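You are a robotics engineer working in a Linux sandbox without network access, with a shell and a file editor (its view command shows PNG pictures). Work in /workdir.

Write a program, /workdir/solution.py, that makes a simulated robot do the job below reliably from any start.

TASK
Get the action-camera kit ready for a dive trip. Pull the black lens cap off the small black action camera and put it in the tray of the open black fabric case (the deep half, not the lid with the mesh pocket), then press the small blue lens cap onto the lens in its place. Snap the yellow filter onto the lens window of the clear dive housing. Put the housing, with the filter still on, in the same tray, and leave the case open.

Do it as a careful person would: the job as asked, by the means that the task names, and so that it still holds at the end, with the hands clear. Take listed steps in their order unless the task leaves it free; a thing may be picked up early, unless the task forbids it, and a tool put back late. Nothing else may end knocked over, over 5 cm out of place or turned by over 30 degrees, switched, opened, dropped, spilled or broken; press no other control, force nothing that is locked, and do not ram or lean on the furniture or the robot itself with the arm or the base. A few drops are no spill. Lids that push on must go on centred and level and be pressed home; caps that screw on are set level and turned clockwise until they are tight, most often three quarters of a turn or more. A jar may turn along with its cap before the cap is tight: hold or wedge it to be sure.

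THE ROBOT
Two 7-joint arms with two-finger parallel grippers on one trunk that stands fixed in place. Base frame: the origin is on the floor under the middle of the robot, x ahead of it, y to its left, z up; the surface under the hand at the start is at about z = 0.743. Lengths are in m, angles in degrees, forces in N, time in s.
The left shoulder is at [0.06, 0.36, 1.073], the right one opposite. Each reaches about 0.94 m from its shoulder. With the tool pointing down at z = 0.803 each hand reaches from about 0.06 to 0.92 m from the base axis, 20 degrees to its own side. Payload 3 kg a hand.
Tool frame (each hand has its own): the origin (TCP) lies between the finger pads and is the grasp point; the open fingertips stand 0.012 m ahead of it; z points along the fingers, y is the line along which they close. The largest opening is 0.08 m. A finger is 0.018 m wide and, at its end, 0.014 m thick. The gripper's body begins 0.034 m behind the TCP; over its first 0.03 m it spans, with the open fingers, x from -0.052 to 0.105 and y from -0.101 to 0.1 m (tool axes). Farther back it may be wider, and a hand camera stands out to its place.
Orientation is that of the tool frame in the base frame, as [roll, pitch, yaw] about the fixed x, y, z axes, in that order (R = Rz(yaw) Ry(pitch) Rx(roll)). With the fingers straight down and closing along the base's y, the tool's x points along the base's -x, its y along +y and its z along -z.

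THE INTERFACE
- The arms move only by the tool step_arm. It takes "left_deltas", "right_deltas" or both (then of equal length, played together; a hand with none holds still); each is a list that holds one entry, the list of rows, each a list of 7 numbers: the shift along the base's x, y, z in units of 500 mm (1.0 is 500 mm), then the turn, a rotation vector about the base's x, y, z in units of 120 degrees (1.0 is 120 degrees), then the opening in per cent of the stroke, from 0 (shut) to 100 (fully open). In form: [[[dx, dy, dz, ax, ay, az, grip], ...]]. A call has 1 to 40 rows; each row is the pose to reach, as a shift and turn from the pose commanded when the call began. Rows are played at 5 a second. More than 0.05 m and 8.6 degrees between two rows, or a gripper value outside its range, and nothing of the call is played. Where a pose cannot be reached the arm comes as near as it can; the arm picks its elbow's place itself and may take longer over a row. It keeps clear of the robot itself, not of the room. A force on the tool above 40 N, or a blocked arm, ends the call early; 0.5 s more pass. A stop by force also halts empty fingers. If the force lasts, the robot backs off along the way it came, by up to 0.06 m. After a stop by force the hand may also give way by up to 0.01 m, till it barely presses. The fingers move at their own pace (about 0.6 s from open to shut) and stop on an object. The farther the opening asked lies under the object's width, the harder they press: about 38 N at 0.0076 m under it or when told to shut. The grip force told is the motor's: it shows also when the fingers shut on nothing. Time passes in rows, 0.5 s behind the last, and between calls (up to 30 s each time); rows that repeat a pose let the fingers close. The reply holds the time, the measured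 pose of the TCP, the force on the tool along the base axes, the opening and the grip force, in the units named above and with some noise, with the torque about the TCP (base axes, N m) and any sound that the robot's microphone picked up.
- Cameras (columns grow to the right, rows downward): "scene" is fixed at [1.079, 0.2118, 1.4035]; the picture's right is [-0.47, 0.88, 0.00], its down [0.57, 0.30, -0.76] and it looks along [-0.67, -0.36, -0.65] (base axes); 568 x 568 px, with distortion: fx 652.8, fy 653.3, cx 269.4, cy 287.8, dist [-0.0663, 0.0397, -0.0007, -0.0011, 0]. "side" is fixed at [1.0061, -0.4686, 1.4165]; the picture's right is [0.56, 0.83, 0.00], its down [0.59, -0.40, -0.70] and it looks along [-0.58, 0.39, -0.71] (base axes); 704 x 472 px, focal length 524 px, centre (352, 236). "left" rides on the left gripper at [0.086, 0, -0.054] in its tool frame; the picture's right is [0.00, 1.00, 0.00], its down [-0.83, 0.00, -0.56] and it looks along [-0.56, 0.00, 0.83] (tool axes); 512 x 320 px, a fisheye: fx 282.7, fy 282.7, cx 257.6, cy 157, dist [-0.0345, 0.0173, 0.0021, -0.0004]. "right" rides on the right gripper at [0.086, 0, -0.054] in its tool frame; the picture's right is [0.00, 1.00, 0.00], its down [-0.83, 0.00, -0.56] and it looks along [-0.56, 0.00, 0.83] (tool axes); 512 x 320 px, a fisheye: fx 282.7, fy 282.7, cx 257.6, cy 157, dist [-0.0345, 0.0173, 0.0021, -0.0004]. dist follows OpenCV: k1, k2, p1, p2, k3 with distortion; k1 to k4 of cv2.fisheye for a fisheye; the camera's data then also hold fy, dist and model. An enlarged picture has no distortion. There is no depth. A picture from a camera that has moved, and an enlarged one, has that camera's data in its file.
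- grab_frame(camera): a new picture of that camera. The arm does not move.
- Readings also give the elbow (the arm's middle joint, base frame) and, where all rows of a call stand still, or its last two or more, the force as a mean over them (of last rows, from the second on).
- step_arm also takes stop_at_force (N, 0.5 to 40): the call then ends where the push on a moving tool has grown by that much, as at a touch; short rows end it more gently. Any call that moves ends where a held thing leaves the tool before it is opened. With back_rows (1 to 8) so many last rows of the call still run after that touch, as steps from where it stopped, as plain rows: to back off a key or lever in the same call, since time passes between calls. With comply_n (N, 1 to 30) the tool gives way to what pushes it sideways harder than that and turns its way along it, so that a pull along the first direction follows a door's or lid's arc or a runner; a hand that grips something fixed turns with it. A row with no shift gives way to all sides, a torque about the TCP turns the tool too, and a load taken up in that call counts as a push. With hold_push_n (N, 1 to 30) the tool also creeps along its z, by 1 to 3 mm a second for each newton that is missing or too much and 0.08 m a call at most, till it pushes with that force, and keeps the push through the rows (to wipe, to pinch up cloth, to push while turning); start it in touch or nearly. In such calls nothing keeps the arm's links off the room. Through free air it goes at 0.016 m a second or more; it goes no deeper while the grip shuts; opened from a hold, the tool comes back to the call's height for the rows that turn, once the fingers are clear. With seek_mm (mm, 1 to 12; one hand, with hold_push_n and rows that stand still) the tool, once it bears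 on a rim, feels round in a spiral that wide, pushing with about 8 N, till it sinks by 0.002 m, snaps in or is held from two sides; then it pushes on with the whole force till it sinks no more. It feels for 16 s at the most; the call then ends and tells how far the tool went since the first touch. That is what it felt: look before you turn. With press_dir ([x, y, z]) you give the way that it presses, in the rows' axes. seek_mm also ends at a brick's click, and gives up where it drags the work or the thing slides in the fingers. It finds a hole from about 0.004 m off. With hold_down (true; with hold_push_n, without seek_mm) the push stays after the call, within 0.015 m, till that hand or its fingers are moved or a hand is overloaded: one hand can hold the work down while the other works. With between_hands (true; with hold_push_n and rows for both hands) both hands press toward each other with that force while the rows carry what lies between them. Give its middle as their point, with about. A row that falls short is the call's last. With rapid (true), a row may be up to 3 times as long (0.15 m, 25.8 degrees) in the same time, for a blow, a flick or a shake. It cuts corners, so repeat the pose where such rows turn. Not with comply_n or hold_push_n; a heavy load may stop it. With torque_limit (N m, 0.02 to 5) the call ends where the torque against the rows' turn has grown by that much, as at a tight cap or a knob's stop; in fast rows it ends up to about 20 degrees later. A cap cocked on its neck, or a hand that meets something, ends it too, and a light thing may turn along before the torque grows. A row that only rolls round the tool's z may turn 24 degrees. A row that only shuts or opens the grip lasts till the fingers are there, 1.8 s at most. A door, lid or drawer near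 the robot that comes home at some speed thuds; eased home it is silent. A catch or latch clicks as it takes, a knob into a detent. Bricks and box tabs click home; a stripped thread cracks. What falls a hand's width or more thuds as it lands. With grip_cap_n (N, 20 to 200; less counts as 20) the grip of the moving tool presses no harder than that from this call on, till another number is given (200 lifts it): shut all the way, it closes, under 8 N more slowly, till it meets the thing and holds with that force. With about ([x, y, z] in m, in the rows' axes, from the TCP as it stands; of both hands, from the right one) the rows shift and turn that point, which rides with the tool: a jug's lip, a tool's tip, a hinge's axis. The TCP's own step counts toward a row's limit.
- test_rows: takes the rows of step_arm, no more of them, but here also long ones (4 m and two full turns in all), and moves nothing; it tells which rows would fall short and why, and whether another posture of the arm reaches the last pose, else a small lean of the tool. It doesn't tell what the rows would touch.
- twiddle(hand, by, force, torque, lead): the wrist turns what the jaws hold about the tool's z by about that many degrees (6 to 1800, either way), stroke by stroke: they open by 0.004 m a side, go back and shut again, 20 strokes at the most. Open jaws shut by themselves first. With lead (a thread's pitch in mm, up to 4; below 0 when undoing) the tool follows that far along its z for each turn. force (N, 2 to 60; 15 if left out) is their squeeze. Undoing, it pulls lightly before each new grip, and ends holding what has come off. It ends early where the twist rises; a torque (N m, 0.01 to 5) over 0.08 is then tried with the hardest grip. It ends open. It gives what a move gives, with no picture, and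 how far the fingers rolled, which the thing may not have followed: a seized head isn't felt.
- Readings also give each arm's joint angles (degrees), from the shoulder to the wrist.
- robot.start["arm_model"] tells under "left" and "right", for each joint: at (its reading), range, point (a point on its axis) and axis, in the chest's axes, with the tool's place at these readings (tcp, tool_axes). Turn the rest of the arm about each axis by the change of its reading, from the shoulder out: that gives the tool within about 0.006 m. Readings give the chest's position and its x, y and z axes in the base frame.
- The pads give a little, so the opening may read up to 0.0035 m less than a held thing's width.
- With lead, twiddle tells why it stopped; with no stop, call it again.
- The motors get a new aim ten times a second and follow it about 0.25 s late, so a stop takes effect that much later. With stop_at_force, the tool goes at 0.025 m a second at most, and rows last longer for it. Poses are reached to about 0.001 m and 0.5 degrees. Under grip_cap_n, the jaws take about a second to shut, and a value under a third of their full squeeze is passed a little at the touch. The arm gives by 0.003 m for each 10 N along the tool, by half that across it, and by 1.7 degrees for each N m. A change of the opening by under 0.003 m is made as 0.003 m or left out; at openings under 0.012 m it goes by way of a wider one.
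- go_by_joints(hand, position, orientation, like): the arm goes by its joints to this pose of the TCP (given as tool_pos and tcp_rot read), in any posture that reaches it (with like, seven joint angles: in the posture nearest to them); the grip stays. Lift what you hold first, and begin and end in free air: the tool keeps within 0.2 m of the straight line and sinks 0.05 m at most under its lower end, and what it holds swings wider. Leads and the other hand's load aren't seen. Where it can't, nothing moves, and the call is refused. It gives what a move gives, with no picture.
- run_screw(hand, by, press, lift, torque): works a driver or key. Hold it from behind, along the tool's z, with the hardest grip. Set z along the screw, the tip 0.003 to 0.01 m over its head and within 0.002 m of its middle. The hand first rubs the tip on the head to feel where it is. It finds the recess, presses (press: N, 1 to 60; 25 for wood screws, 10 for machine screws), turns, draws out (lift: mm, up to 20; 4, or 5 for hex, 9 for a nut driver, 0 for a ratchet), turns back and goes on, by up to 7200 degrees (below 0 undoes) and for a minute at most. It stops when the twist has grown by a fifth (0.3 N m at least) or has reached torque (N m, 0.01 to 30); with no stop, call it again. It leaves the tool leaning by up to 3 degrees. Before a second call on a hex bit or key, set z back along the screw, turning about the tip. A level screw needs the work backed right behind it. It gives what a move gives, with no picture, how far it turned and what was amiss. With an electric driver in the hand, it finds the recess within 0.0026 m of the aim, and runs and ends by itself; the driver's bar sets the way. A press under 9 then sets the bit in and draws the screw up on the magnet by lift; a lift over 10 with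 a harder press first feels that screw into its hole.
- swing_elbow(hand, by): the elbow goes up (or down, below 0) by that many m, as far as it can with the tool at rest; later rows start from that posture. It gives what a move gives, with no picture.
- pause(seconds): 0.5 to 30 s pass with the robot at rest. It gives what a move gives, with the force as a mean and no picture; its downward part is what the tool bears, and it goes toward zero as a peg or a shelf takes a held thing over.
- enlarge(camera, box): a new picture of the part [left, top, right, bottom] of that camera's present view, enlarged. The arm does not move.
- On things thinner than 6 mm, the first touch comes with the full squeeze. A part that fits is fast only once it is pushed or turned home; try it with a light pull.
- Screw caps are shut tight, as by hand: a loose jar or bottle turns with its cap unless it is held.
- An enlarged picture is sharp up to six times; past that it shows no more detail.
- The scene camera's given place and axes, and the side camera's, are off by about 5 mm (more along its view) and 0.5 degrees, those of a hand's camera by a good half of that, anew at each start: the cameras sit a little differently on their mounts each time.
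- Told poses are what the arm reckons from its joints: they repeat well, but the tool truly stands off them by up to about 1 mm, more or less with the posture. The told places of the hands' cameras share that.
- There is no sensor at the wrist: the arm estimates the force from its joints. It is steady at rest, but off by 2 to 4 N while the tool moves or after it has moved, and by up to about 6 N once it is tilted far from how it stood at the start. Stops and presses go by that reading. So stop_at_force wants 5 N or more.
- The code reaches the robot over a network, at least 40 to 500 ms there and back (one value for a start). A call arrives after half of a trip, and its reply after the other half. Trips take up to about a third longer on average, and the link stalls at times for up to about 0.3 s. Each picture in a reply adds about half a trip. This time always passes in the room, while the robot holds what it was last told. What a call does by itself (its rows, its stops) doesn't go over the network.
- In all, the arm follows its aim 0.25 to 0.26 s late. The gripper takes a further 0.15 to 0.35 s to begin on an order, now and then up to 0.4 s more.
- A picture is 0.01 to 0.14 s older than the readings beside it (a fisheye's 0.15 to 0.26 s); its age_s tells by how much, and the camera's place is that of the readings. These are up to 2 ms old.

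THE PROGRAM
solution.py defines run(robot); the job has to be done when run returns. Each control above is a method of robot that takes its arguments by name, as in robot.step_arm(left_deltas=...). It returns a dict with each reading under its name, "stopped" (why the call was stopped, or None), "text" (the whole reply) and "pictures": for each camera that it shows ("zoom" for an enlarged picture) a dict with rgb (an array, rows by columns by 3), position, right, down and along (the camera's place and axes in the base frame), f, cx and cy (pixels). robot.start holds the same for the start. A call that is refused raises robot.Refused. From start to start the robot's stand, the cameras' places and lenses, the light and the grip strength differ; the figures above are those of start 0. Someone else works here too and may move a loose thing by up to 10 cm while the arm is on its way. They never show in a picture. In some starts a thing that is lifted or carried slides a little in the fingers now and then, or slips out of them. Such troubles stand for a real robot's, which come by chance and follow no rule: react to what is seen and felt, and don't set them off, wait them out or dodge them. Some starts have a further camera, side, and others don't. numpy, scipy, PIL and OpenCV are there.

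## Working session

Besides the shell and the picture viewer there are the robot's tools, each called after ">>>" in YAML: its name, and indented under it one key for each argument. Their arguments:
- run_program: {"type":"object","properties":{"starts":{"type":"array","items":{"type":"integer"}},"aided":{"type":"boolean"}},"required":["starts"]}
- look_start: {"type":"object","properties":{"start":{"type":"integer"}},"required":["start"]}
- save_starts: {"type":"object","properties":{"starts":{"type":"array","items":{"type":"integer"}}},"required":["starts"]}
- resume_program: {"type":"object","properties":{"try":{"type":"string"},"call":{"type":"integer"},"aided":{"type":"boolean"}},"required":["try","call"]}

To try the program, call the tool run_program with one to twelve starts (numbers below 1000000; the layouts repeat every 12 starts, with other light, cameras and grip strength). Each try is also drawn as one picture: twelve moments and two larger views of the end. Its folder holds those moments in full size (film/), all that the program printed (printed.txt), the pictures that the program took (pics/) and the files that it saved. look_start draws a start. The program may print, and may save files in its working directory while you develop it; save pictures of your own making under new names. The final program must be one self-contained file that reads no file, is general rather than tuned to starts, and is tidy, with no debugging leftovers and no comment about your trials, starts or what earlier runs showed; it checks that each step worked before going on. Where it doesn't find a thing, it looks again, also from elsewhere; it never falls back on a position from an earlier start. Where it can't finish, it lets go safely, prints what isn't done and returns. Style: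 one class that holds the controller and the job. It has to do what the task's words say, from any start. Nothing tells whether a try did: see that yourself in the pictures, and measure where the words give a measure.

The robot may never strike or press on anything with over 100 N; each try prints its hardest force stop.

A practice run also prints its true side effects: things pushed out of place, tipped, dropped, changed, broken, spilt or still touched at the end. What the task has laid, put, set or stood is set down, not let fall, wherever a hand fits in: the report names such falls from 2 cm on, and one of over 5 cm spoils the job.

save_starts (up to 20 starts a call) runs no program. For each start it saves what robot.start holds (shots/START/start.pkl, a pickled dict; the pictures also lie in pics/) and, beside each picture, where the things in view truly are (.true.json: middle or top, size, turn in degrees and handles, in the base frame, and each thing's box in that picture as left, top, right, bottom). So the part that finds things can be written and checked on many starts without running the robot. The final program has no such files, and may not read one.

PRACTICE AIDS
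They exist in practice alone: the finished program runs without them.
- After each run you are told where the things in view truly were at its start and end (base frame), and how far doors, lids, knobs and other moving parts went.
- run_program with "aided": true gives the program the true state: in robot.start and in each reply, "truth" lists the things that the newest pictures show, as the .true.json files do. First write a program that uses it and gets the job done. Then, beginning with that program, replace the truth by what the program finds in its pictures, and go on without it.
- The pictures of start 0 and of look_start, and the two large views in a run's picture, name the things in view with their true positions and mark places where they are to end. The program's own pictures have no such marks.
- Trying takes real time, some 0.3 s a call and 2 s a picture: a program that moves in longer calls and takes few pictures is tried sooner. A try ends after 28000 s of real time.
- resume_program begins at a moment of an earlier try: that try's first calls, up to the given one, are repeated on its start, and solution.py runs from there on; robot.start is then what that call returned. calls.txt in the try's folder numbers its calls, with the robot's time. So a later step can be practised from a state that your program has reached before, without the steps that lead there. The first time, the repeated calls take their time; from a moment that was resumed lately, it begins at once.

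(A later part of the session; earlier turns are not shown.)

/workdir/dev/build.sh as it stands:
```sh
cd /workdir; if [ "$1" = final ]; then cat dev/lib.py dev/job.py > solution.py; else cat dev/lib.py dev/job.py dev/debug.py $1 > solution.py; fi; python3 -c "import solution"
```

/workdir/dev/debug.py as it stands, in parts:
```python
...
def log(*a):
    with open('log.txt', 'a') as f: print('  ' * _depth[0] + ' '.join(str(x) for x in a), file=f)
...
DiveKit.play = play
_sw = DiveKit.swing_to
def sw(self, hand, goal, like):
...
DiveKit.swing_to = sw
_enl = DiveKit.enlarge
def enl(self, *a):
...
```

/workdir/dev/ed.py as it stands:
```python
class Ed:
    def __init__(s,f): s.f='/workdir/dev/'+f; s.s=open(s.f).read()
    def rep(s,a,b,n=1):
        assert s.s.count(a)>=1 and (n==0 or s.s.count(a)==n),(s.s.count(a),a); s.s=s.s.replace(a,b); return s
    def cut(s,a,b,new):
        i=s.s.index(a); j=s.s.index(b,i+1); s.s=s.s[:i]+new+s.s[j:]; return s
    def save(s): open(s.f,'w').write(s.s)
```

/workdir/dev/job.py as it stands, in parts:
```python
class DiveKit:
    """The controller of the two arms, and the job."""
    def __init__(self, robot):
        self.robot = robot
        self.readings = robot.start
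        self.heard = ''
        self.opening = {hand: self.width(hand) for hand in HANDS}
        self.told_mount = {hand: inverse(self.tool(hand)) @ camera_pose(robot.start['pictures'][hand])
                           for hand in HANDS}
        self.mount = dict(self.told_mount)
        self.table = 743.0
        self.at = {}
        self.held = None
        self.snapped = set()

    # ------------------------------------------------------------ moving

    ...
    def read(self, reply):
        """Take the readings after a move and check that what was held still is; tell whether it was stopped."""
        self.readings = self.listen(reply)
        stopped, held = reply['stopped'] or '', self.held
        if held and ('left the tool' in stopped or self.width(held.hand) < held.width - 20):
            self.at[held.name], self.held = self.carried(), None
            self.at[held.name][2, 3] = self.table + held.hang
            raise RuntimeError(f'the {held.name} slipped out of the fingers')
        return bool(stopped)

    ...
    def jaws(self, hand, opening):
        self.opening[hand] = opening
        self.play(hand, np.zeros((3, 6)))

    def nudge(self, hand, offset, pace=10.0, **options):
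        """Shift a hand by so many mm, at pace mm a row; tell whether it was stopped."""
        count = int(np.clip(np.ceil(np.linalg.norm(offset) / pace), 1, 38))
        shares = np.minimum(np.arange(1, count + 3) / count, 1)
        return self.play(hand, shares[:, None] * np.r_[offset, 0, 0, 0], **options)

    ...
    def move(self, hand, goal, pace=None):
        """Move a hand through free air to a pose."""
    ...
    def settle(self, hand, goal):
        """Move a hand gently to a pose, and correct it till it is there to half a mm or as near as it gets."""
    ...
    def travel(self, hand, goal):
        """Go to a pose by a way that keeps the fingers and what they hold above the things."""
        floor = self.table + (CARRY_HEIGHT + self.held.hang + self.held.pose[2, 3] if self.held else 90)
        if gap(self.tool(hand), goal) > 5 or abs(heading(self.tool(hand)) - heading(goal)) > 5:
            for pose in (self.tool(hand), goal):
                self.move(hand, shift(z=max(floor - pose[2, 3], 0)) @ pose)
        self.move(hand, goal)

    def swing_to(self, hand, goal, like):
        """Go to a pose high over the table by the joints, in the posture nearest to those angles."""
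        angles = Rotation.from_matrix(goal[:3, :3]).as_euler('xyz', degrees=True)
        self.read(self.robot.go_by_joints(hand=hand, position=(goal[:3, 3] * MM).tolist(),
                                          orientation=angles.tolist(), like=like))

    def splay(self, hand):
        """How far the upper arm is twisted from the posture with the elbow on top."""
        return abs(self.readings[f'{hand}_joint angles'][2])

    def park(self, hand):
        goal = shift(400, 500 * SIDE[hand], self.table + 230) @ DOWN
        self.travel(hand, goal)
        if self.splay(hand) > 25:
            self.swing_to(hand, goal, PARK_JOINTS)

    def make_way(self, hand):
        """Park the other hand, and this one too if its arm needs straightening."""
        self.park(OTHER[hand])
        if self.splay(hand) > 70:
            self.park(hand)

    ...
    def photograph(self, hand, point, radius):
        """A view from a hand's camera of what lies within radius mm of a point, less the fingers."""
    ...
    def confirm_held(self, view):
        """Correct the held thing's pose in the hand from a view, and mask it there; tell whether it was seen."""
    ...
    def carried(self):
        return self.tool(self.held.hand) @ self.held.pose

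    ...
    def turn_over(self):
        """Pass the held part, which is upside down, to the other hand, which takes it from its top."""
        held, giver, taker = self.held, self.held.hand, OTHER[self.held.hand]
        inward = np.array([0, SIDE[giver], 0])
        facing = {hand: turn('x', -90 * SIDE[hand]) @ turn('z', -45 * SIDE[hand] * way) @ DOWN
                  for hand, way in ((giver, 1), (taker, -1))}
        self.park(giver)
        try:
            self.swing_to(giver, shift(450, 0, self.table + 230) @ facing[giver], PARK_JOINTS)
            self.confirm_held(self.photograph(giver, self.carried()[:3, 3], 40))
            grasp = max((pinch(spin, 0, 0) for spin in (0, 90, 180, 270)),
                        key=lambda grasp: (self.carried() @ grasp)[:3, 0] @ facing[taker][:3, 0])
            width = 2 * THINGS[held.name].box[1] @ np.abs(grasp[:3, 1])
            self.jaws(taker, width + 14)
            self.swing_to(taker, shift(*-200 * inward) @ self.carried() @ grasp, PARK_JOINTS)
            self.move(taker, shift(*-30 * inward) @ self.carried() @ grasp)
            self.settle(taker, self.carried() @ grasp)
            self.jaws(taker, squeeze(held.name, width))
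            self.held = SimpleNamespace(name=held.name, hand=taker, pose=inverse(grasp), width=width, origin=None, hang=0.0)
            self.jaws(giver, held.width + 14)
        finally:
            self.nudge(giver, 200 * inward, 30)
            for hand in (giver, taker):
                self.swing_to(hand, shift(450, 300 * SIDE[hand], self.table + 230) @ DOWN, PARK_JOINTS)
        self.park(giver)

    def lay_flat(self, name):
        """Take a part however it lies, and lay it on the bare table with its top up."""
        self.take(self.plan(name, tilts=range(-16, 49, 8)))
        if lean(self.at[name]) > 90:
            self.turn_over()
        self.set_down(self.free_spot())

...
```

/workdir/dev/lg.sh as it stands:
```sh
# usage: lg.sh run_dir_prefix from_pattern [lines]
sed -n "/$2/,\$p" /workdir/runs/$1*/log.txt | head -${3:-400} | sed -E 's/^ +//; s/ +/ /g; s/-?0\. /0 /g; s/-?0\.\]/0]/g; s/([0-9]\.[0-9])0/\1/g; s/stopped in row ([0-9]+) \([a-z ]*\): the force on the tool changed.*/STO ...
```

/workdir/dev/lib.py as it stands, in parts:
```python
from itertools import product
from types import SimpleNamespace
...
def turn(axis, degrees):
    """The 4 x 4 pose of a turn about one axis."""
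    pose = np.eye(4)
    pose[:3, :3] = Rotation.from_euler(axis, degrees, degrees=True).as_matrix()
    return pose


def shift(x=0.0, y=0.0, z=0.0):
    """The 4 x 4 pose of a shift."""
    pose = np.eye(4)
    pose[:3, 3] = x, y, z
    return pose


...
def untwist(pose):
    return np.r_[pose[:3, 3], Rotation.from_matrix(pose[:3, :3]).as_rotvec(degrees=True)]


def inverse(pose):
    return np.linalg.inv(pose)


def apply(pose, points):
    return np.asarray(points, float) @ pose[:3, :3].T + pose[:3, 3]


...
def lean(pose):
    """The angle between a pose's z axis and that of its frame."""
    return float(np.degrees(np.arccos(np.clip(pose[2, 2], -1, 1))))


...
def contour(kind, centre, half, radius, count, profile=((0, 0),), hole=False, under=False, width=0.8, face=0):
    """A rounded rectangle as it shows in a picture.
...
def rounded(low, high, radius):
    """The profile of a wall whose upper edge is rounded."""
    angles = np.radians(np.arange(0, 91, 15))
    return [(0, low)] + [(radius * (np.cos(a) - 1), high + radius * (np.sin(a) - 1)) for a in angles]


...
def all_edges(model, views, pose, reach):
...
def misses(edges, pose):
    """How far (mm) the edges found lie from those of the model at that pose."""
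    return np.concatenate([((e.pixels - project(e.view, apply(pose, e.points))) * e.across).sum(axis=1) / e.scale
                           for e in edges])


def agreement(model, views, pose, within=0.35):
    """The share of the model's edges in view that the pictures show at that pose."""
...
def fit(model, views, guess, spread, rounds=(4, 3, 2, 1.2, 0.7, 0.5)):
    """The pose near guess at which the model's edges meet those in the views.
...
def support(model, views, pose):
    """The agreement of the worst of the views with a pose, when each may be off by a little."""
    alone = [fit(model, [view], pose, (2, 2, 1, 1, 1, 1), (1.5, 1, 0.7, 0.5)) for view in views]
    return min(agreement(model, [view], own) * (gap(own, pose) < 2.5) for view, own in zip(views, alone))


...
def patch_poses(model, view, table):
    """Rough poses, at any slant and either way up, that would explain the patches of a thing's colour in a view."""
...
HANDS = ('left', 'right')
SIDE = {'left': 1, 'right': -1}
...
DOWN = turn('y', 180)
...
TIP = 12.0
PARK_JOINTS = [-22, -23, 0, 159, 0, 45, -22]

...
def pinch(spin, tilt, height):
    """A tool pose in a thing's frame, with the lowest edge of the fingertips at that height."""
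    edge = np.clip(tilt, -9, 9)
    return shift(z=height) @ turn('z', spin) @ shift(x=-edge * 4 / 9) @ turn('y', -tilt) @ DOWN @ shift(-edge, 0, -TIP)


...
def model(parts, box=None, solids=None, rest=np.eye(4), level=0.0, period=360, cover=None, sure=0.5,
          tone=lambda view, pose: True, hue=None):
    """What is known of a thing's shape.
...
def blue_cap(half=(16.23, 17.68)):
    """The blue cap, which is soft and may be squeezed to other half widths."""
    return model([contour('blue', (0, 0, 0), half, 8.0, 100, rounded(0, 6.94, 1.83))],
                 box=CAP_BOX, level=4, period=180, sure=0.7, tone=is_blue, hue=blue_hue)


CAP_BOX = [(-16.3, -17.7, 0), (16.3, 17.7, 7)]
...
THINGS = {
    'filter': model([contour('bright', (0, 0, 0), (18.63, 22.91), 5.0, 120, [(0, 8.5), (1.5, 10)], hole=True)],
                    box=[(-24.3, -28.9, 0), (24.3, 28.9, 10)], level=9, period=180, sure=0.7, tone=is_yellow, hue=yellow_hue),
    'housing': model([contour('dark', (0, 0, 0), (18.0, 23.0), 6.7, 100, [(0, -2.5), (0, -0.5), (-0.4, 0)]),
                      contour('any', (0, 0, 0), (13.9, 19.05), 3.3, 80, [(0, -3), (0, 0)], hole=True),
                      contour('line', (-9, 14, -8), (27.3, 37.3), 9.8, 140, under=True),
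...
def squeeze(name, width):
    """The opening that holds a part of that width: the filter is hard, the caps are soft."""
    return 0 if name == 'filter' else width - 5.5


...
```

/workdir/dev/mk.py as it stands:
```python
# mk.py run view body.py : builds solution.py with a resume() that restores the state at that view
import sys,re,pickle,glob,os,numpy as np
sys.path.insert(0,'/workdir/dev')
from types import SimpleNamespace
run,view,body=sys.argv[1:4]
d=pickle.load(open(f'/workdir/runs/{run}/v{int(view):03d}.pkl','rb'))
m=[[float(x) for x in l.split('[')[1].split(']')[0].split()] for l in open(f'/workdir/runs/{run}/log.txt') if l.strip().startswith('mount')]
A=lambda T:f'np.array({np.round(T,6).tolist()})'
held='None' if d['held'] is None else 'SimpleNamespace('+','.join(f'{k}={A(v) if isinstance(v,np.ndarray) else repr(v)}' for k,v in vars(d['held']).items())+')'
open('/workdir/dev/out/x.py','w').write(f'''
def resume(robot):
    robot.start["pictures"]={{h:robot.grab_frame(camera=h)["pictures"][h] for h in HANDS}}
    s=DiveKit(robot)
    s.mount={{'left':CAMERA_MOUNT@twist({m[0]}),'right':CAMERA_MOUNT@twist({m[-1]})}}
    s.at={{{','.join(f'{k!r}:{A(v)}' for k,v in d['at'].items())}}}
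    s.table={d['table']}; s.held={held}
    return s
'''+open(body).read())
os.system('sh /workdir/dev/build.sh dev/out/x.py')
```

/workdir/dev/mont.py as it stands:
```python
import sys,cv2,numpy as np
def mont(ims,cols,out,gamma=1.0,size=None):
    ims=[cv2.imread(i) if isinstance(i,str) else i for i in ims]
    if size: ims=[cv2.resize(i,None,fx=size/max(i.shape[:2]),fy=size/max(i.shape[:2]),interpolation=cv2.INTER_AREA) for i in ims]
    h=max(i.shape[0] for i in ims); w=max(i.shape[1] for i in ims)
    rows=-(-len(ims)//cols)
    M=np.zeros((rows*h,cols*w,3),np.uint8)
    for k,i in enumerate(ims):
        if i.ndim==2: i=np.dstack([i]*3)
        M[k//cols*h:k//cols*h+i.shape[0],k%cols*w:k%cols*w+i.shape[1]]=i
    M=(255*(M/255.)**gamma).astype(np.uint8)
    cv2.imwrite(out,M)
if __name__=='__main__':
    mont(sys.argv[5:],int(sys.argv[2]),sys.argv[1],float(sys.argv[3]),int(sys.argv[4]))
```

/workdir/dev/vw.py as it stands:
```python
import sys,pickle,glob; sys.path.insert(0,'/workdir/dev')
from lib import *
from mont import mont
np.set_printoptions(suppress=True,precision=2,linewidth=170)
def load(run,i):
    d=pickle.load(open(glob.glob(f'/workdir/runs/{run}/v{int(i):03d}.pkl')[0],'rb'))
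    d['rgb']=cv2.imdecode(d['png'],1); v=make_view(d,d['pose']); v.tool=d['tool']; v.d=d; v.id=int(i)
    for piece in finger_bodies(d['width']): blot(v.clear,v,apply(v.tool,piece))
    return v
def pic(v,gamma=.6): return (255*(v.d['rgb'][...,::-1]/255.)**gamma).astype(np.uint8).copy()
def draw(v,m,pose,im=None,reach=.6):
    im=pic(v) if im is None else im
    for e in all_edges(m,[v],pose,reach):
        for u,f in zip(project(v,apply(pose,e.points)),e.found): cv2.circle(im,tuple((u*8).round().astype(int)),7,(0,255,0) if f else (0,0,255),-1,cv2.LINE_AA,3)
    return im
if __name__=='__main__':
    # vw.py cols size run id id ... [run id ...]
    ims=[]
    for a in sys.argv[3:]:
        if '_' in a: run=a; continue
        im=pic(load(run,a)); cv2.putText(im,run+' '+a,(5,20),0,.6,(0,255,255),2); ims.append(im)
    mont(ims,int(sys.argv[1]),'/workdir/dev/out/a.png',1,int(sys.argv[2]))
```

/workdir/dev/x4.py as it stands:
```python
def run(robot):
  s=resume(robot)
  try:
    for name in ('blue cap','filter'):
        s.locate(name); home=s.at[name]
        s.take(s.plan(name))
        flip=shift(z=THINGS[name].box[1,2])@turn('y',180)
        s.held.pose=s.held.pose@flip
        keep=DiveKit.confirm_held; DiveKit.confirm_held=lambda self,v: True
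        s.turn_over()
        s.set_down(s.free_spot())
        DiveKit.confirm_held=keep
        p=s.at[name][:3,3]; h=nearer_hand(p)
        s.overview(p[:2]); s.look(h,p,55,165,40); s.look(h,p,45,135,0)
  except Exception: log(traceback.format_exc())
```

>>> resume_program:
  try: "021_start8"
  call: 28
  aided: true

```text
start 8: the program ran to its end; ended at 126 s after 30 calls; force stops 0; side effects: spare cap tipped; spare cap is still touched; picture: runs/022_start8/film.png
truly, at the start (base frame, m): action camera middle [0.668, -0.078, 0.766], turned -87.0 degrees; clear dive housing middle [0.616, 0.116, 0.772], turned -84.0 degrees; black storage case tray top [0.787, 0.019, 0.754], turned -74.0 degrees; camera record button middle [0.645, -0.097, 0.761], slid to -0.0 (shut 0.0, open 0.001); camera power button middle [0.679, -0.099, 0.777], slid to -0.0 (shut 0.0, open 0.001); camera battery door middle [0.669, -0.113, 0.763], turned to 0.2 degrees (shut 0.0, open 90.0); black lens cap middle [0.659, -0.063, 0.78], turned -87.0 degrees; yellow dive filter middle [0.6, 0.256, 0.754], turned -84.0 degrees; mount thumb screw middle [0.704, -0.1, 0.766], turned to 0.0 degrees (shut 0.0, open 180.0); tilting camera mount middle [0.7, -0.077, 0.765], turned -87.0 degrees; housing latch middle [0.619, 0.159, 0.762], turned to -0.0 degrees (shut 0.0, open 80.0); housing thumb screw middle [0.585, 0.127, 0.765], turned to 0.0 degrees (shut 0.0, open 180.0); mount buckle middle [0.716, -0.077, 0.766], turned to 0.0 degrees (shut 0.0, open 50.0); housing record button middle [0.654, 0.137, 0.765], slid to -0.0 (shut 0.0, open 0.003); blue lens cap middle [0.545, 0.008, 0.753], turned -84.0 degrees; fitted adhesive base middle [0.722, -0.075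, 0.767], turned -90.0 degrees
truly, at the end (base frame, m): action camera middle [0.668, -0.078, 0.766], turned -87.0 degrees; clear dive housing middle [0.616, 0.116, 0.772], turned -84.0 degrees; black storage case tray top [0.787, 0.019, 0.754], turned -74.0 degrees; blue lens cap middle [0.452, -0.301, 0.97], turned 180.0 degrees; yellow dive filter middle [0.6, 0.256, 0.754], turned -84.0 degrees; housing thumb screw middle [0.585, 0.127, 0.765], turned to 0.0 degrees (shut 0.0, open 180.0); housing latch middle [0.619, 0.159, 0.762], turned to -0.0 degrees (shut 0.0, open 80.0); housing buckle middle [0.576, 0.101, 0.765], turned to 0.0 degrees (shut 0.0, open -50.0); housing record button middle [0.654, 0.137, 0.765], slid to -0.0 (shut 0.0, open 0.003); housing back door middle [0.624, 0.117, 0.751], turned to -0.0 degrees (shut 0.0, open 150.0); camera record button middle [0.645, -0.097, 0.761], slid to -0.0 (shut 0.0, open 0.001); camera battery door middle [0.669, -0.113, 0.763], turned to 0.2 degrees (shut 0.0, open 90.0); camera power button middle [0.679, -0.099, 0.777], slid to -0.0 (shut 0.0, open 0.001); blue storage case zip middle [0.739, 0.407, 0.775], slid to 0.104 (shut 0.104, open 0.0); black lens cap middle [0.659, -0.063, 0.78], turned -87.0 degrees; mount thumb screw middle [0.704, -0.1, 0.766], turned to 0.0 degrees (shut 0.0, open 180.0)
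truly, parts that move: camera record button slides from 0 (shut) to 1 (open) mm: -0 at the start, -0 to -0 on the way, -0 at the end; camera power button slides from 0 (shut) to 1 (open) mm: -0 at the start, -0 to -0 on the way, -0 at the end; camera battery door turns from 0 (shut) to 90 (open) degrees: 0.2 at the start, 0.2 to 0.2 on the way, 0.2 at the end; mount thumb screw turns from 0 (shut) to 180 (open) degrees: 0 at the start, 0 to 0 on the way, 0 at the end; housing latch turns from 0 (shut) to 80 (open) degrees: -0 at the start, -0 to -0 on the way, -0 at the end; housing thumb screw turns from 0 (shut) to 180 (open) degrees: 0 at the start, 0 to 0 on the way, 0 at the end; mount buckle turns from 0 (shut) to 50 (open) degrees: 0 at the start, 0 to 0 on the way, 0 at the end; housing record button slides from 0 (shut) to 3 (open) mm: -0 at the start, -0 to -0 on the way, -0 at the end
```

```bash
cd /workdir; sh dev/lg.sh 022 "> turn_over" 34 170
```

```text
> turn_over
#16 t93 l [ 0 0 37.6 0 0 0 ] -> (544.5 7.8 799.9 | h5.7 t-0.1,0.0) F [0.3 -0.4 0.1] w30.5/30 g 2.4 
#17 t98 l [-144.5 492.2 178.3 0 0.1 -5.7] -> (399.4 499.9 978.4 | h0.1 t-0.2,-0.3) F [2.1 -1.0 1.5] w30.5/30 g 1.7 
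#18 t103 swing l [ -4 -25 -20 158 -11 46 -14] [ -40 26 65 141 101 60 -116] err [ 0.1 -0.1 -0.8 0 0.4 0 ] F [2.4 0.0 1.0] 
#19 view 4 left
#20 t105 r [0 0 0 0 0 0] -> (399.8 -500.0 978.6 | h-0.3 t-0.1,0.2) F [1.4 -0.1 -0.5] w46.7/47 g 0.2 
#21 t109 swing r [-11 -24 -12 158 -6 46 -17] [-87 31 77 150 65 68 -14] err [-0.1 0.3 0 -0.1 -0.1 0.2] F [0.5 -2.4 1.5] 
#22 t111 r [ 0 170.2 -0.2 0 -0.2 0.2] -> (449.2 -48.4 977.7 | h-90.01 t44.4,45.6) F [0.8 -1.4 2.2] w46.7/47 g 0.1 
> settle right (449.94 -18.42 978.18 | h-89.96 t44.8,45.2)
#23 t113 r [ 0.7 30 0.5 -0.1 0.4 -0.1] G -> (450.2 -18.5 978.7 | h-90.02 t44.9,45.1) F [0.0 -3.0 1.7] w46.7/47 g 0.1 
#24 t116 r [0 0 0 0 0 0] -> (450.3 -18.7 978.7 | h-89.97 t44.6,45.4) F [0.0 -2.6 1.6] w31.1/27 g 16.9 
#26 t120 l [ 0 200 0 0 0 0] -> (450.0 200.1 978.2 | h-90.43 t-44.8,-45.2) F [0.4 -0.2 2.2] w49.7/49 g 0.1 
#27 t123 swing l [ -64 14 57 148 78 83 -109] [-13 -20 22 153 10 46 1] err [ 0.2 0.3 0.2 0 0.3 -0.1] F [0.7 0.6 1.6] 
#28 t126 swing r [-54 41 77 143 92 46 -26] [-12 -20 22 154 10 46 1] err [-0.3 -0.5 -0.6 0 -0.2 0.1] F [2.1 0.6 -0.6] 
!! RuntimeError the blue cap slipped out of the fingers
Traceback (most recent call last):
File "solution.py" line 1252 in run
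s.turn_over()
~~~~~~~~~~~^^
File "solution.py" line 1178 in w
try: r = fn(self *a **k)
~~^^^^^^^^^^^^^^^
File "solution.py" line 950 in turn_over
self.jaws(giver held.width + 14)
~~~~~~~~~^^^^^^^^^^^^^^^^^^^^^^^^
File "solution.py" line 608 in jaws
self.play(hand np.zeros((3 6)))
~~~~~~~~~^^^^^^^^^^^^^^^^^^^^^^^^
File "solution.py" line 1192 in play
_calls[0] += 1; r = _play(self hand steps **o); R = self.readings
~~~~~^^^^^^^^^^^^^^^^^^^^^^^^
File "solution.py" line 604 in play
return self.read(self.robot.step_arm(**{f'{hand}_deltas': [rows]} **options))
~~~~~~~~~^^^^^^^^^^^^^^^^^^^^^^^^^^^^^^^^^^^^^^^^^^^^^^^^^^^^^^^^^^^^^^
```

```bash
cd /workdir; wc -l dev/lib.py dev/job.py; grep -h "/30 g\|/27 g" runs/02[01]*/log.txt runs/019*/log.txt | sed -E 's/.* w([0-9.]+)\/([0-9]+) g ([0-9.]+).*/\3 \1 \2/' | sort -n | head -8 | tr '\n' ';'; cd dev; python3 - <<'E'
from ed import Ed
J=Ed('job.py')
J.rep("""            self.held = SimpleNamespace(name=held.name, hand=taker, pose=inverse(grasp), width=width, origin=None, hang=0.0)
            self.jaws(giver, held.width + 14)
""","""            self.held = None
            self.jaws(giver, held.width + 14)
            self.held = SimpleNamespace(name=held.name, hand=taker, pose=inverse(grasp), width=width, origin=None, hang=0.0)
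""").save()
E
cd ..; python3 dev/mk.py 021_start8 6 dev/x4.py
```

```text
  553 dev/lib.py
  601 dev/job.py
 1154 total
0.0 30.0 30;0.0 30.0 30;0.0 30.0 30;0.0 30.0 30;0.0 30.0 30;0.0 30.0 30;0.0 30.0 30;0.0 30.0 30;
```

>>> resume_program:
  try: "021_start8"
  call: 28
  aided: true

```text
start 8: the program ran to its end; ended at 105 s after 23 calls; force stops 0; side effects: spare cap is still touched; picture: runs/023_start8/film.png
truly, at the start (base frame, m): action camera middle [0.668, -0.078, 0.766], turned -87.0 degrees; clear dive housing middle [0.616, 0.116, 0.772], turned -84.0 degrees; black storage case tray top [0.787, 0.019, 0.754], turned -74.0 degrees; camera record button middle [0.645, -0.097, 0.761], slid to -0.0 (shut 0.0, open 0.001); camera power button middle [0.679, -0.099, 0.777], slid to -0.0 (shut 0.0, open 0.001); camera battery door middle [0.669, -0.113, 0.763], turned to 0.2 degrees (shut 0.0, open 90.0); black lens cap middle [0.659, -0.063, 0.78], turned -87.0 degrees; yellow dive filter middle [0.6, 0.256, 0.754], turned -84.0 degrees; mount thumb screw middle [0.704, -0.1, 0.766], turned to 0.0 degrees (shut 0.0, open 180.0); tilting camera mount middle [0.7, -0.077, 0.765], turned -87.0 degrees; housing latch middle [0.619, 0.159, 0.762], turned to -0.0 degrees (shut 0.0, open 80.0); housing thumb screw middle [0.585, 0.127, 0.765], turned to 0.0 degrees (shut 0.0, open 180.0); mount buckle middle [0.716, -0.077, 0.766], turned to 0.0 degrees (shut 0.0, open 50.0); housing record button middle [0.654, 0.137, 0.765], slid to -0.0 (shut 0.0, open 0.003); blue lens cap middle [0.545, 0.008, 0.753], turned -84.0 degrees; fitted adhesive base middle [0.722, -0.075, 0.767], turned -90.0 degrees
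truly, at the end (base frame, m): action camera middle [0.668, -0.078, 0.766], turned -87.0 degrees; clear dive housing middle [0.616, 0.116, 0.772], turned -84.0 degrees; black storage case tray top [0.787, 0.019, 0.754], turned -74.0 degrees; blue lens cap middle [0.451, 0.3, 0.969], turned -90.0 degrees; yellow dive filter middle [0.6, 0.256, 0.754], turned -84.0 degrees; housing thumb screw middle [0.585, 0.127, 0.765], turned to 0.0 degrees (shut 0.0, open 180.0); housing latch middle [0.619, 0.159, 0.762], turned to -0.0 degrees (shut 0.0, open 80.0); housing buckle middle [0.576, 0.101, 0.765], turned to 0.0 degrees (shut 0.0, open -50.0); housing record button middle [0.654, 0.137, 0.765], slid to -0.0 (shut 0.0, open 0.003); housing back door middle [0.624, 0.117, 0.751], turned to -0.0 degrees (shut 0.0, open 150.0); camera record button middle [0.645, -0.097, 0.761], slid to -0.0 (shut 0.0, open 0.001); camera battery door middle [0.669, -0.113, 0.763], turned to 0.2 degrees (shut 0.0, open 90.0); camera power button middle [0.679, -0.099, 0.777], slid to -0.0 (shut 0.0, open 0.001); blue storage case zip middle [0.739, 0.407, 0.775], slid to 0.104 (shut 0.104, open 0.0); black lens cap middle [0.659, -0.063, 0.78], turned -87.0 degrees; mount thumb screw middle [0.704, -0.1, 0.766], turned to 0.0 degrees (shut 0.0, open 180.0)
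truly, parts that move: camera record button slides from 0 (shut) to 1 (open) mm: -0 at the start, -0 to -0 on the way, -0 at the end; camera power button slides from 0 (shut) to 1 (open) mm: -0 at the start, -0 to -0 on the way, -0 at the end; camera battery door turns from 0 (shut) to 90 (open) degrees: 0.2 at the start, 0.2 to 0.2 on the way, 0.2 at the end; mount thumb screw turns from 0 (shut) to 180 (open) degrees: 0 at the start, 0 to 0 on the way, 0 at the end; housing latch turns from 0 (shut) to 80 (open) degrees: -0 at the start, -0 to -0 on the way, -0 at the end; housing thumb screw turns from 0 (shut) to 180 (open) degrees: 0 at the start, 0 to 0 on the way, 0 at the end; mount buckle turns from 0 (shut) to 50 (open) degrees: 0 at the start, 0 to 0 on the way, 0 at the end; housing record button slides from 0 (shut) to 3 (open) mm: -0 at the start, -0 to -0 on the way, -0 at the end
```

```bash
cd /workdir; sh dev/lg.sh 023 "#24 " 200 130 | grep -v "swing\|^fit\|^[<>] \(meas\|loc\|plan\|sett\|take\)" | grep "view\|!!\|^>\|^<\|STOP\|\[0 0 0 0 0 0\]\|rror"
```

```text
(no output)
```

```bash
cd /workdir; sh dev/lg.sh 023 "#15 " 13 220; grep -h "/30 g" runs/02[01]*/log.txt | sed -E 's/.* w([0-9.]+)\/([0-9]+) g ([0-9.]+).*/\3/' | tr '\n' ' ' | cut -c1-700
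```

```text
#15 t90 l [0 0 0 0 0 0] -> (543.5 8.2 762.1 | h6.3 t0.1,-0.0) F [0.4 -1.1 1.9] w30.5/30 g 2.4 
> turn_over
#16 t92 l [ 0 0 38. 0 0 0] -> (543.5 8.0 800.7 | h6.3 t0.1,-0.0) F [1.4 -2.4 -0.2] w30.5/30 g 2.1 
#17 t97 l [-143.5 492. 177.5 0 -0.1 -6.3] -> (399.8 500.4 977.9 | h-0.0 t0.1,-0.0) F [1.3 -0.4 1.1] w30.5/30 g 1.7 
#19 t100 l [ 0 200 0 0 0 0] -> (400.3 700.3 977.9 | h-0.0 t0.1,-0.0) F [-0.2 -2.3 3.0] w30.5/30 g 2.4 
#20 t102 swing l [ -8 -5 -37 138 -4 46 -42] [-12 -20 22 154 10 45 1] err [ 0.6 -0.2 -0.1 0.1 -0.1 -0.1] F [0.6 -0.2 1.2] 
#21 t105 swing r [-11 -24 -12 158 -6 46 -17] [-12 -20 21 154 10 46 1] err [ 0.3 -0.4 -0.3 -0.1 0 0.2] F [2.2 -1.0 -0.9] 
!! Refused it found no way there; nothing moved
Traceback (most recent call last):
File "solution.py" line 1253 in run
s.turn_over()
~~~~~~~~~~~^^
File "solution.py" line 1179 in w
3.6 3.4 3.2 31.2 42.3 42.3 42.5 42.8 42.6 42.5 43.0 42.6 2.4 2.0 2.2 1.9 2.0 1.8 1.6 1.1 1.7 2.1 2.2 21.0 20.7 21.0 21.4 21.5 1.5 2.1 1.3 1.9 2.1 1.3 1.7 2.3 2.6 3.1 2.3 22.8 23.1 23.0 23.6 23.3 23.2 1.4 1.2 1.7 1.9 1.4 1.8 1.5 2.7 2.3 2.4 22.5 23.8 24.2 24.7 24.9 24.7 24.1 24.1 2.2 2.3 2.1 22.8 21.6 22.0 21.5 
```

```bash
cd /workdir/dev; python3 - <<'E'
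from ed import Ed
J=Ed('job.py')
J.cut("    def swing_to(","    def splay","")
J.cut("    def park(self","    def make_way",'''    def park(self, hand):
        """Take a hand out of the way, and straighten its arm there if it can be done."""
        self.travel(hand, shift(540, 500 * SIDE[hand], self.table + 230) @ DOWN)
        if self.splay(hand) > 25:
            with suppress(self.robot.Refused):
                self.read(self.robot.go_by_joints(hand=hand, position=self.readings[f'{hand}_tool_pos'],
                                                  orientation=self.readings[f'{hand}_tcp_rot'], like=PARK_JOINTS))

''')
J.cut("        self.park(giver)\n        try:","    def lay_flat",'''        rest = {hand: shift(480, 300 * SIDE[hand], self.table + 220) @ DOWN for hand in HANDS}
        meeting = shift(480, 0, self.table + 220)
        self.opening[taker] = 80
        try:
            for hand in (taker, giver):
                self.travel(hand, rest[hand])
                self.move(hand, meeting @ shift(y=150 * SIDE[hand]) @ facing[hand])
            self.move(giver, meeting @ facing[giver])
            self.confirm_held(self.photograph(giver, self.carried()[:3, 3], 40))
            grasp = max((pinch(spin, 0, 0) for spin in (0, 90, 180, 270)),
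                        key=lambda grasp: (self.carried() @ grasp)[:3, 0] @ facing[taker][:3, 0])
            width = 2 * THINGS[held.name].box[1] @ np.abs(grasp[:3, 1])
            self.move(taker, shift(*-30 * inward) @ self.carried() @ grasp)
            self.settle(taker, self.carried() @ grasp)
            self.jaws(taker, squeeze(held.name, width))
            self.held = None
            self.jaws(giver, 80)
            self.held = SimpleNamespace(name=held.name, hand=taker, pose=inverse(grasp), width=width, origin=None, hang=0.0)
        finally:
            for hand in (giver, taker):
                self.nudge(hand, (0, 150 * SIDE[hand], 0), 25)
            for hand in (giver, taker):
                self.move(hand, rest[hand])
        self.park(giver)

''')
J.rep("""        if held and ('left the tool' in stopped or self.width(held.hand) < held.width - 20):""","""        if held and ('left the tool' in stopped or self.width(held.hand) < held.width - 20
                     or reply[f'{held.hand}_finger_force'] < 0.4):""")
J.save()
Ed('lib.py').rep("from itertools","from contextlib import suppress\nfrom itertools").rep("[-22, -23, 0, 159, 0, 45, -22]","[-16, 0, 0, 133, 0, 47, -16]").save()
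D=Ed('debug.py')
D.cut("_sw = DiveKit.swing_to","_enl = DiveKit.enlarge","""class _R:
    def __init__(s, r, k): s.r = r; s.k = k
    def __getattr__(s, n): return getattr(s.r, n)
    def go_by_joints(s, hand, **o):
        _calls[0] += 1; j = s.k.readings[hand + '_joint angles']
        try: R = s.r.go_by_joints(hand=hand, **o)
        except Exception as e:
            log('NOTE refused', np.round(j).astype(int)); raise
        log(f'#{_calls[0]} t{R["t"]:.0f} swing', hand[0], np.round(j).astype(int), np.round(R[hand + '_joint angles']).astype(int), 'F', R[hand + '_force'], R['stopped'] or '')
        return R
_init = DiveKit.__init__
def init(self, robot): _init(self, _R(robot, self))
DiveKit.__init__ = init
""").save()
E
cd ..; python3 dev/mk.py 021_start8 6 dev/x4.py; python3 -c "
import sys;sys.path.insert(0,'dev')
from mont import mont;import cv2,glob
mont([cv2.imread(glob.glob(f'shots/{i}/pics/*scene.png')[0]) for i in (0,1,2)],3,'dev/out/a.png',1,330)"
```

```text
(no output)
```

View /workdir/dev/out/a.png

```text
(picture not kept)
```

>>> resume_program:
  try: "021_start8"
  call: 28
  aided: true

```text
start 8: the program ran to its end; ended at 270 s after 99 calls; force stops 0; side effects: spare cap tipped; filter yellow tipped; picture: runs/024_start8/film.png
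truly, at the start (base frame, m): action camera middle [0.668, -0.078, 0.766], turned -87.0 degrees; clear dive housing middle [0.616, 0.116, 0.772], turned -84.0 degrees; black storage case tray top [0.787, 0.019, 0.754], turned -74.0 degrees; camera record button middle [0.645, -0.097, 0.761], slid to -0.0 (shut 0.0, open 0.001); camera power button middle [0.679, -0.099, 0.777], slid to -0.0 (shut 0.0, open 0.001); camera battery door middle [0.669, -0.113, 0.763], turned to 0.2 degrees (shut 0.0, open 90.0); black lens cap middle [0.659, -0.063, 0.78], turned -87.0 degrees; yellow dive filter middle [0.6, 0.256, 0.754], turned -84.0 degrees; mount thumb screw middle [0.704, -0.1, 0.766], turned to 0.0 degrees (shut 0.0, open 180.0); tilting camera mount middle [0.7, -0.077, 0.765], turned -87.0 degrees; housing latch middle [0.619, 0.159, 0.762], turned to -0.0 degrees (shut 0.0, open 80.0); housing thumb screw middle [0.585, 0.127, 0.765], turned to 0.0 degrees (shut 0.0, open 180.0); mount buckle middle [0.716, -0.077, 0.766], turned to 0.0 degrees (shut 0.0, open 50.0); housing record button middle [0.654, 0.137, 0.765], slid to -0.0 (shut 0.0, open 0.003); blue lens cap middle [0.545, 0.008, 0.753], turned -84.0 degrees; fitted adhesive base middle [0.722, -0.075, 0.767], turned -90.0 degrees
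truly, at the end (base frame, m): action camera middle [0.668, -0.078, 0.766], turned -87.0 degrees; clear dive housing middle [0.616, 0.116, 0.772], turned -84.0 degrees; black storage case tray top [0.787, 0.019, 0.754], turned -74.0 degrees; yellow dive filter middle [0.662, -0.001, 0.754], turned 120.0 degrees; black storage case zip middle [0.711, 0.051, 0.776], slid to 0.0 (shut 0.104, open 0.0); black lens cap middle [0.659, -0.063, 0.78], turned -87.0 degrees; tilting camera mount middle [0.7, -0.077, 0.765], turned -87.0 degrees; mount buckle middle [0.716, -0.077, 0.766], turned to 0.0 degrees (shut 0.0, open 50.0); fitted adhesive base middle [0.722, -0.075, 0.767], turned -90.0 degrees; camera power button middle [0.679, -0.099, 0.777], slid to -0.0 (shut 0.0, open 0.001); blue lens cap middle [0.592, -0.019, 0.753], turned 180.0 degrees; mount thumb screw middle [0.704, -0.1, 0.766], turned to 0.0 degrees (shut 0.0, open 180.0); camera record button middle [0.645, -0.097, 0.761], slid to -0.0 (shut 0.0, open 0.001); black storage case middle [0.788, 0.019, 0.767], turned -74.0 degrees; camera battery door middle [0.669, -0.113, 0.763], turned to 0.2 degrees (shut 0.0, open 90.0); steel pin middle [0.8, -0.018, 0.756], turned -64.0 degrees
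truly, parts that move: camera record button slides from 0 (shut) to 1 (open) mm: -0 at the start, -0 to -0 on the way, -0 at the end; camera power button slides from 0 (shut) to 1 (open) mm: -0 at the start, -0 to -0 on the way, -0 at the end; camera battery door turns from 0 (shut) to 90 (open) degrees: 0.2 at the start, 0.2 to 0.2 on the way, 0.2 at the end; mount thumb screw turns from 0 (shut) to 180 (open) degrees: 0 at the start, 0 to 0 on the way, 0 at the end; housing latch turns from 0 (shut) to 80 (open) degrees: -0 at the start, -0 to -0 on the way, -0 at the end; housing thumb screw turns from 0 (shut) to 180 (open) degrees: 0 at the start, 0 to 0 on the way, 0 at the end; mount buckle turns from 0 (shut) to 50 (open) degrees: 0 at the start, 0 to 0 on the way, 0 at the end; housing record button slides from 0 (shut) to 3 (open) mm: -0 at the start, -0 to -0 on the way, -0 at the end
```

```bash
cd /workdir; sh dev/lg.sh 024 "> turn_over" 200 170 | grep -v "^fit\|^[<>] \(meas\|loc\|plan\|sett\|take\)" | grep "view\|!!\|^>\|^<\|STOP\|\[0 0 0 0 0 0\]\|rror\|swing\|NOTE\|reach"
```

```text
> turn_over
#22 view 4 left
#25 t119 r [0 0 0 0 0 0] -> (479.5 -18.6 967.7 | h-89.62 t44.7,45.3) F [-0.9 -3.6 1.9] w30.5/27 g 16.1 
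#26 t120 l [0 0 0 0 0 0] -> (480.0 -0.1 967.8 | h-89.86 t-45.0,-45.0) F [1.1 2.1 1.8] w74.0/80 g 1.0 stopped in row 1 (right hand): the held thing left the tool; the comm
> free_spot
< free_spot (590.02 -19.72 748.2 | h-89.9 t0.0,0.0)
> set_down (590.02 -19.72 748.2 | h-89.9 t0.0,0.0)
#33 view 5 right
#37 t151 r [ 0 0 -14. 0 0 0] G -> (590.0 -18.9 762.8 | h0.0 t0.1,-0.3) F [0.7 -0.2 -0.5] w27.0/27 g 3.0 STOP4
> release
#39 t154 r [0 0 0 0 0 0] -> (590.2 -18.7 763.8 | h0.0 t0.1,-0.3) F [1.7 -0.5 -1.0] w37.0/37 g 0.0 
#43 view 6 right
#45 view 7 right
#48 view 8 right
#52 view 9 left
#55 view 10 left
#59 view 11 left
#61 view 12 left
#62 t187 l [0 0 0 0 0 0] -> (598.6 255.1 762.0 | h5.7 t0.1,-0.4) F [0.5 1.0 1.6] w57.5/0 g 36.1 
> turn_over
#69 view 13 left
#72 t215 r [0 0 0 0 0 0] -> (479.7 -14.5 968.1 | h-90.14 t45.3,44.7) F [0.1 -3.0 1.2] w49.1/0 g 35.9 
#73 t217 l [0 0 0 0 0 0] -> (480.0 0.5 967.8 | h-89.68 t-45.0,-45.0) F [0.5 2.9 1.6] w79.7/80 g 0.0 
#79 t238 swing l [ 10 -1 -26 135 -1 46 -16] [ 10 -1 -26 135 -1 46 -16] F [0.4 -1.4 1.6] 
> free_spot
< free_spot (660.08 0.06 748.2 | h-150.0 t0.0,0.0)
> set_down (660.08 0.06 748.2 | h-150.0 t0.0,0.0)
#81 view 14 right
#85 t250 r [ 0 0 -14. 0 0 0] G -> (660.5 0.0 761.8 | h-60.0 t-0.3,-0.2) F [0.3 0.3 -0.5] w49.1/0 g 36.3 STOP4
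> release
#87 t253 r [0 0 0 0 0 0] -> (660.5 0.1 763.1 | h-60.0 t-0.3,-0.2) F [1.0 0.1 -1.5] w53.2/53 g 0.1 
#92 view 15 left
#94 view 16 left
#97 view 17 left
```

```bash
cd /workdir; python3 dev/vw.py 4 320 024_start8 5 6 7 8 14 15 16 17
```

```text
(no output)
```

View /workdir/dev/out/a.png

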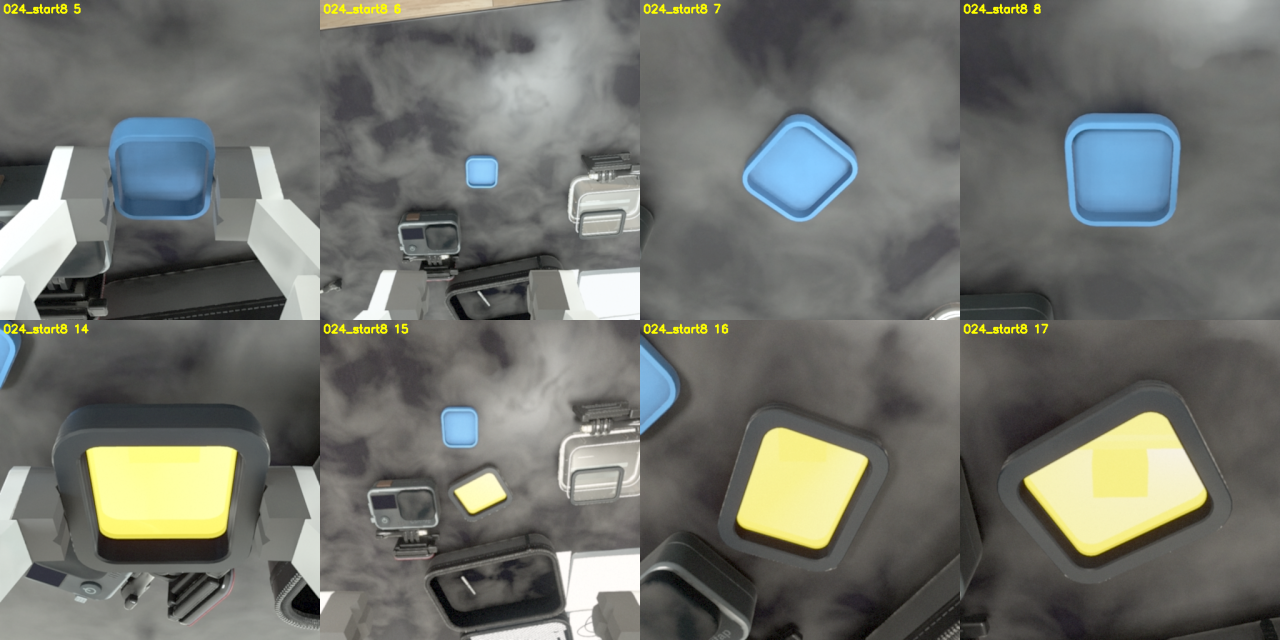

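```bash
cd /workdir/dev; cat > t12.py <<'E'
from vw import *
from scipy.optimize import minimize
def blue(p): return model(blue_cap().parts+[contour('dark',(0,0,0),(16.23-p[0],17.68-p[0]),8-p[0],80,hole=True,face=-1)],box=CAP_BOX)
def filt(p): return model([contour('bright',(0,0,0),p[:2],p[2],120,[(0,0),(0,p[3])],hole=True,face=-1),contour('dark',(0,0,0),p[4:6],p[6],60,[(0,0),(0,10)],face=-1)],box=CAP_BOX)
for name,mk,p,ids in (('blue cap',blue,[1.8],(7,8)),('filter',filt,[18.6,22.9,5,7,24.3,28.9,9],(16,17))):
    vs=[load('024_start8',i) for i in ids]; pose=vs[0].d['at'][name]@shift(z=THINGS[name].box[1,2])@turn('y',180); p=np.array(p,float)
    for it in range(3):
        ps=[fit(mk(p),[v],pose,(3,3,.3,.2,.2,3)) for v in vs]
        def cost(q):
            c=0
            for v,T in zip(vs,ps):
                E=all_edges(mk(q),[v],T,1.2); m=misses(E,T); f=np.concatenate([e.found for e in E]); c+=np.where(f,m**2/(m**2+.15),1).mean()
            return c
        for k in range(len(p)):
            ds=np.linspace(-1,1,11)/(1+it); p[k]+=ds[np.argmin([cost(p+d*np.eye(len(p))[k]) for d in ds])]
    print(name,p,[agreement(mk(p),[v],T) for v,T in zip(vs,ps)],[untwist(inverse(pose)@T).round(1) for T in ps])
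E
python3 t12.py
```

```text
blue cap [2.1] [0.9555555555555556, 0.9722222222222222] [array([-0.8, -0.2,  0.2,  0. , -0. ,  0.3]), array([-0. , -0.5,  0.3,  0. ,  0. ,  0.3])]
filter [18.6  22.9   5.9   6.83 24.   27.8   8.83] [0.7944444444444444, 0.7388888888888889] [array([-1.2, -0.7, -0.1, -0.1, -0. , -0. ]), array([-1.8,  0.4,  0.1,  0. , -0. ,  0.1])]
```

```bash
cd /workdir/dev; python3 - <<'E'
from ed import Ed
L=Ed('lib.py')
L.rep("""rounded(0, 6.94, 1.83))],
""","""rounded(0, 6.94, 1.83)),
                  contour('dark', (0, 0, 0), np.subtract(half, 2.1), 5.9, 120, face=-1)],
""")
L.cut("    'filter': model(","                    box=[(-24.3","""    'filter': model([contour('bright', (0, 0, 0), (18.63, 22.91), 5.0, 120, [(0, 8.5), (1.5, 10)], hole=True, face=1),
                     contour('bright', (0, 0, 0), (18.6, 22.9), 5.9, 120, [(0, 0), (0, 6.8)], hole=True, face=-1),
                     contour('dark', (0, 0, 0), (24.1, 28.4), 9.0, 60, [(0, 0), (0, 9.5)], face=-1)],
""")
L.save()
E
cat > t13.py <<'E'
from vw import *
import time
def both(m,views,table):
    t=time.process_time()
    poses=[fit(m,views,g,(5,5,8,20,20,10),(5,4,3,2,1.5,1)) for g in patch_poses(m,views[-1],table)]
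    n=len(poses); poses=sorted(poses,key=lambda p:-agreement(m,views,p,.8)); out=[];ims=[]
    for side in ([p for p in poses if lean(p)<90][:5],[p for p in poses if lean(p)>90][:5]):
        if not side: continue
        s,p=max(((support(m,views,p),p) for p in side),key=lambda x:x[0]); out.append('%.2f z%.1f lean%.0f'%(s,apply(p,m.box.mean(0))[2]-table,lean(p))); ims.append(draw(views[-1],m,p))
    return out+[n,'%.1fs'%(time.process_time()-t)],ims
if __name__=='__main__':
  allims=[]
  for name,sets in (('blue cap',((0,1),(7,8),(7,),(6,))),('filter',((9,10),(9,),(16,17),(16,),(15,)))):
    for ids in sets:
        vs=[load('024_start8',i) for i in ids]; o,ims=both(THINGS[name],vs,vs[0].d['table']); print(name,ids,o)
        if ids in((16,17),(16,)): allims+=ims
  mont(allims,4,'out/a.png',1,300)
E
python3 t13.py
```

```text
blue cap (0, 1) ['1.00 z4.1 lean1', '0.45 z2.6 lean178', 68, '4.6s']
blue cap (7, 8) ['0.98 z6.5 lean0', '0.99 z5.3 lean179', 68, '4.5s']
blue cap (7,) ['0.98 z7.0 lean2', '0.99 z6.1 lean180', 68, '2.3s']
blue cap (6,) ['1.00 z9.1 lean62', '0.97 z8.9 lean178', 52, '1.3s']
filter (9, 10) ['1.00 z6.1 lean0', '0.51 z8.5 lean171', 68, '3.8s']
filter (9,) ['1.00 z6.6 lean0', '0.69 z16.6 lean178', 68, '1.9s']
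filter (16, 17) ['0.71 z3.2 lean7', '0.72 z5.8 lean178', 68, '3.8s']
filter (16,) ['0.94 z0.3 lean3', '0.80 z7.1 lean179', 68, '2.0s']
filter (15,) ['0.98 z-3.1 lean5', '0.66 z12.8 lean180', 60, '1.3s']
```

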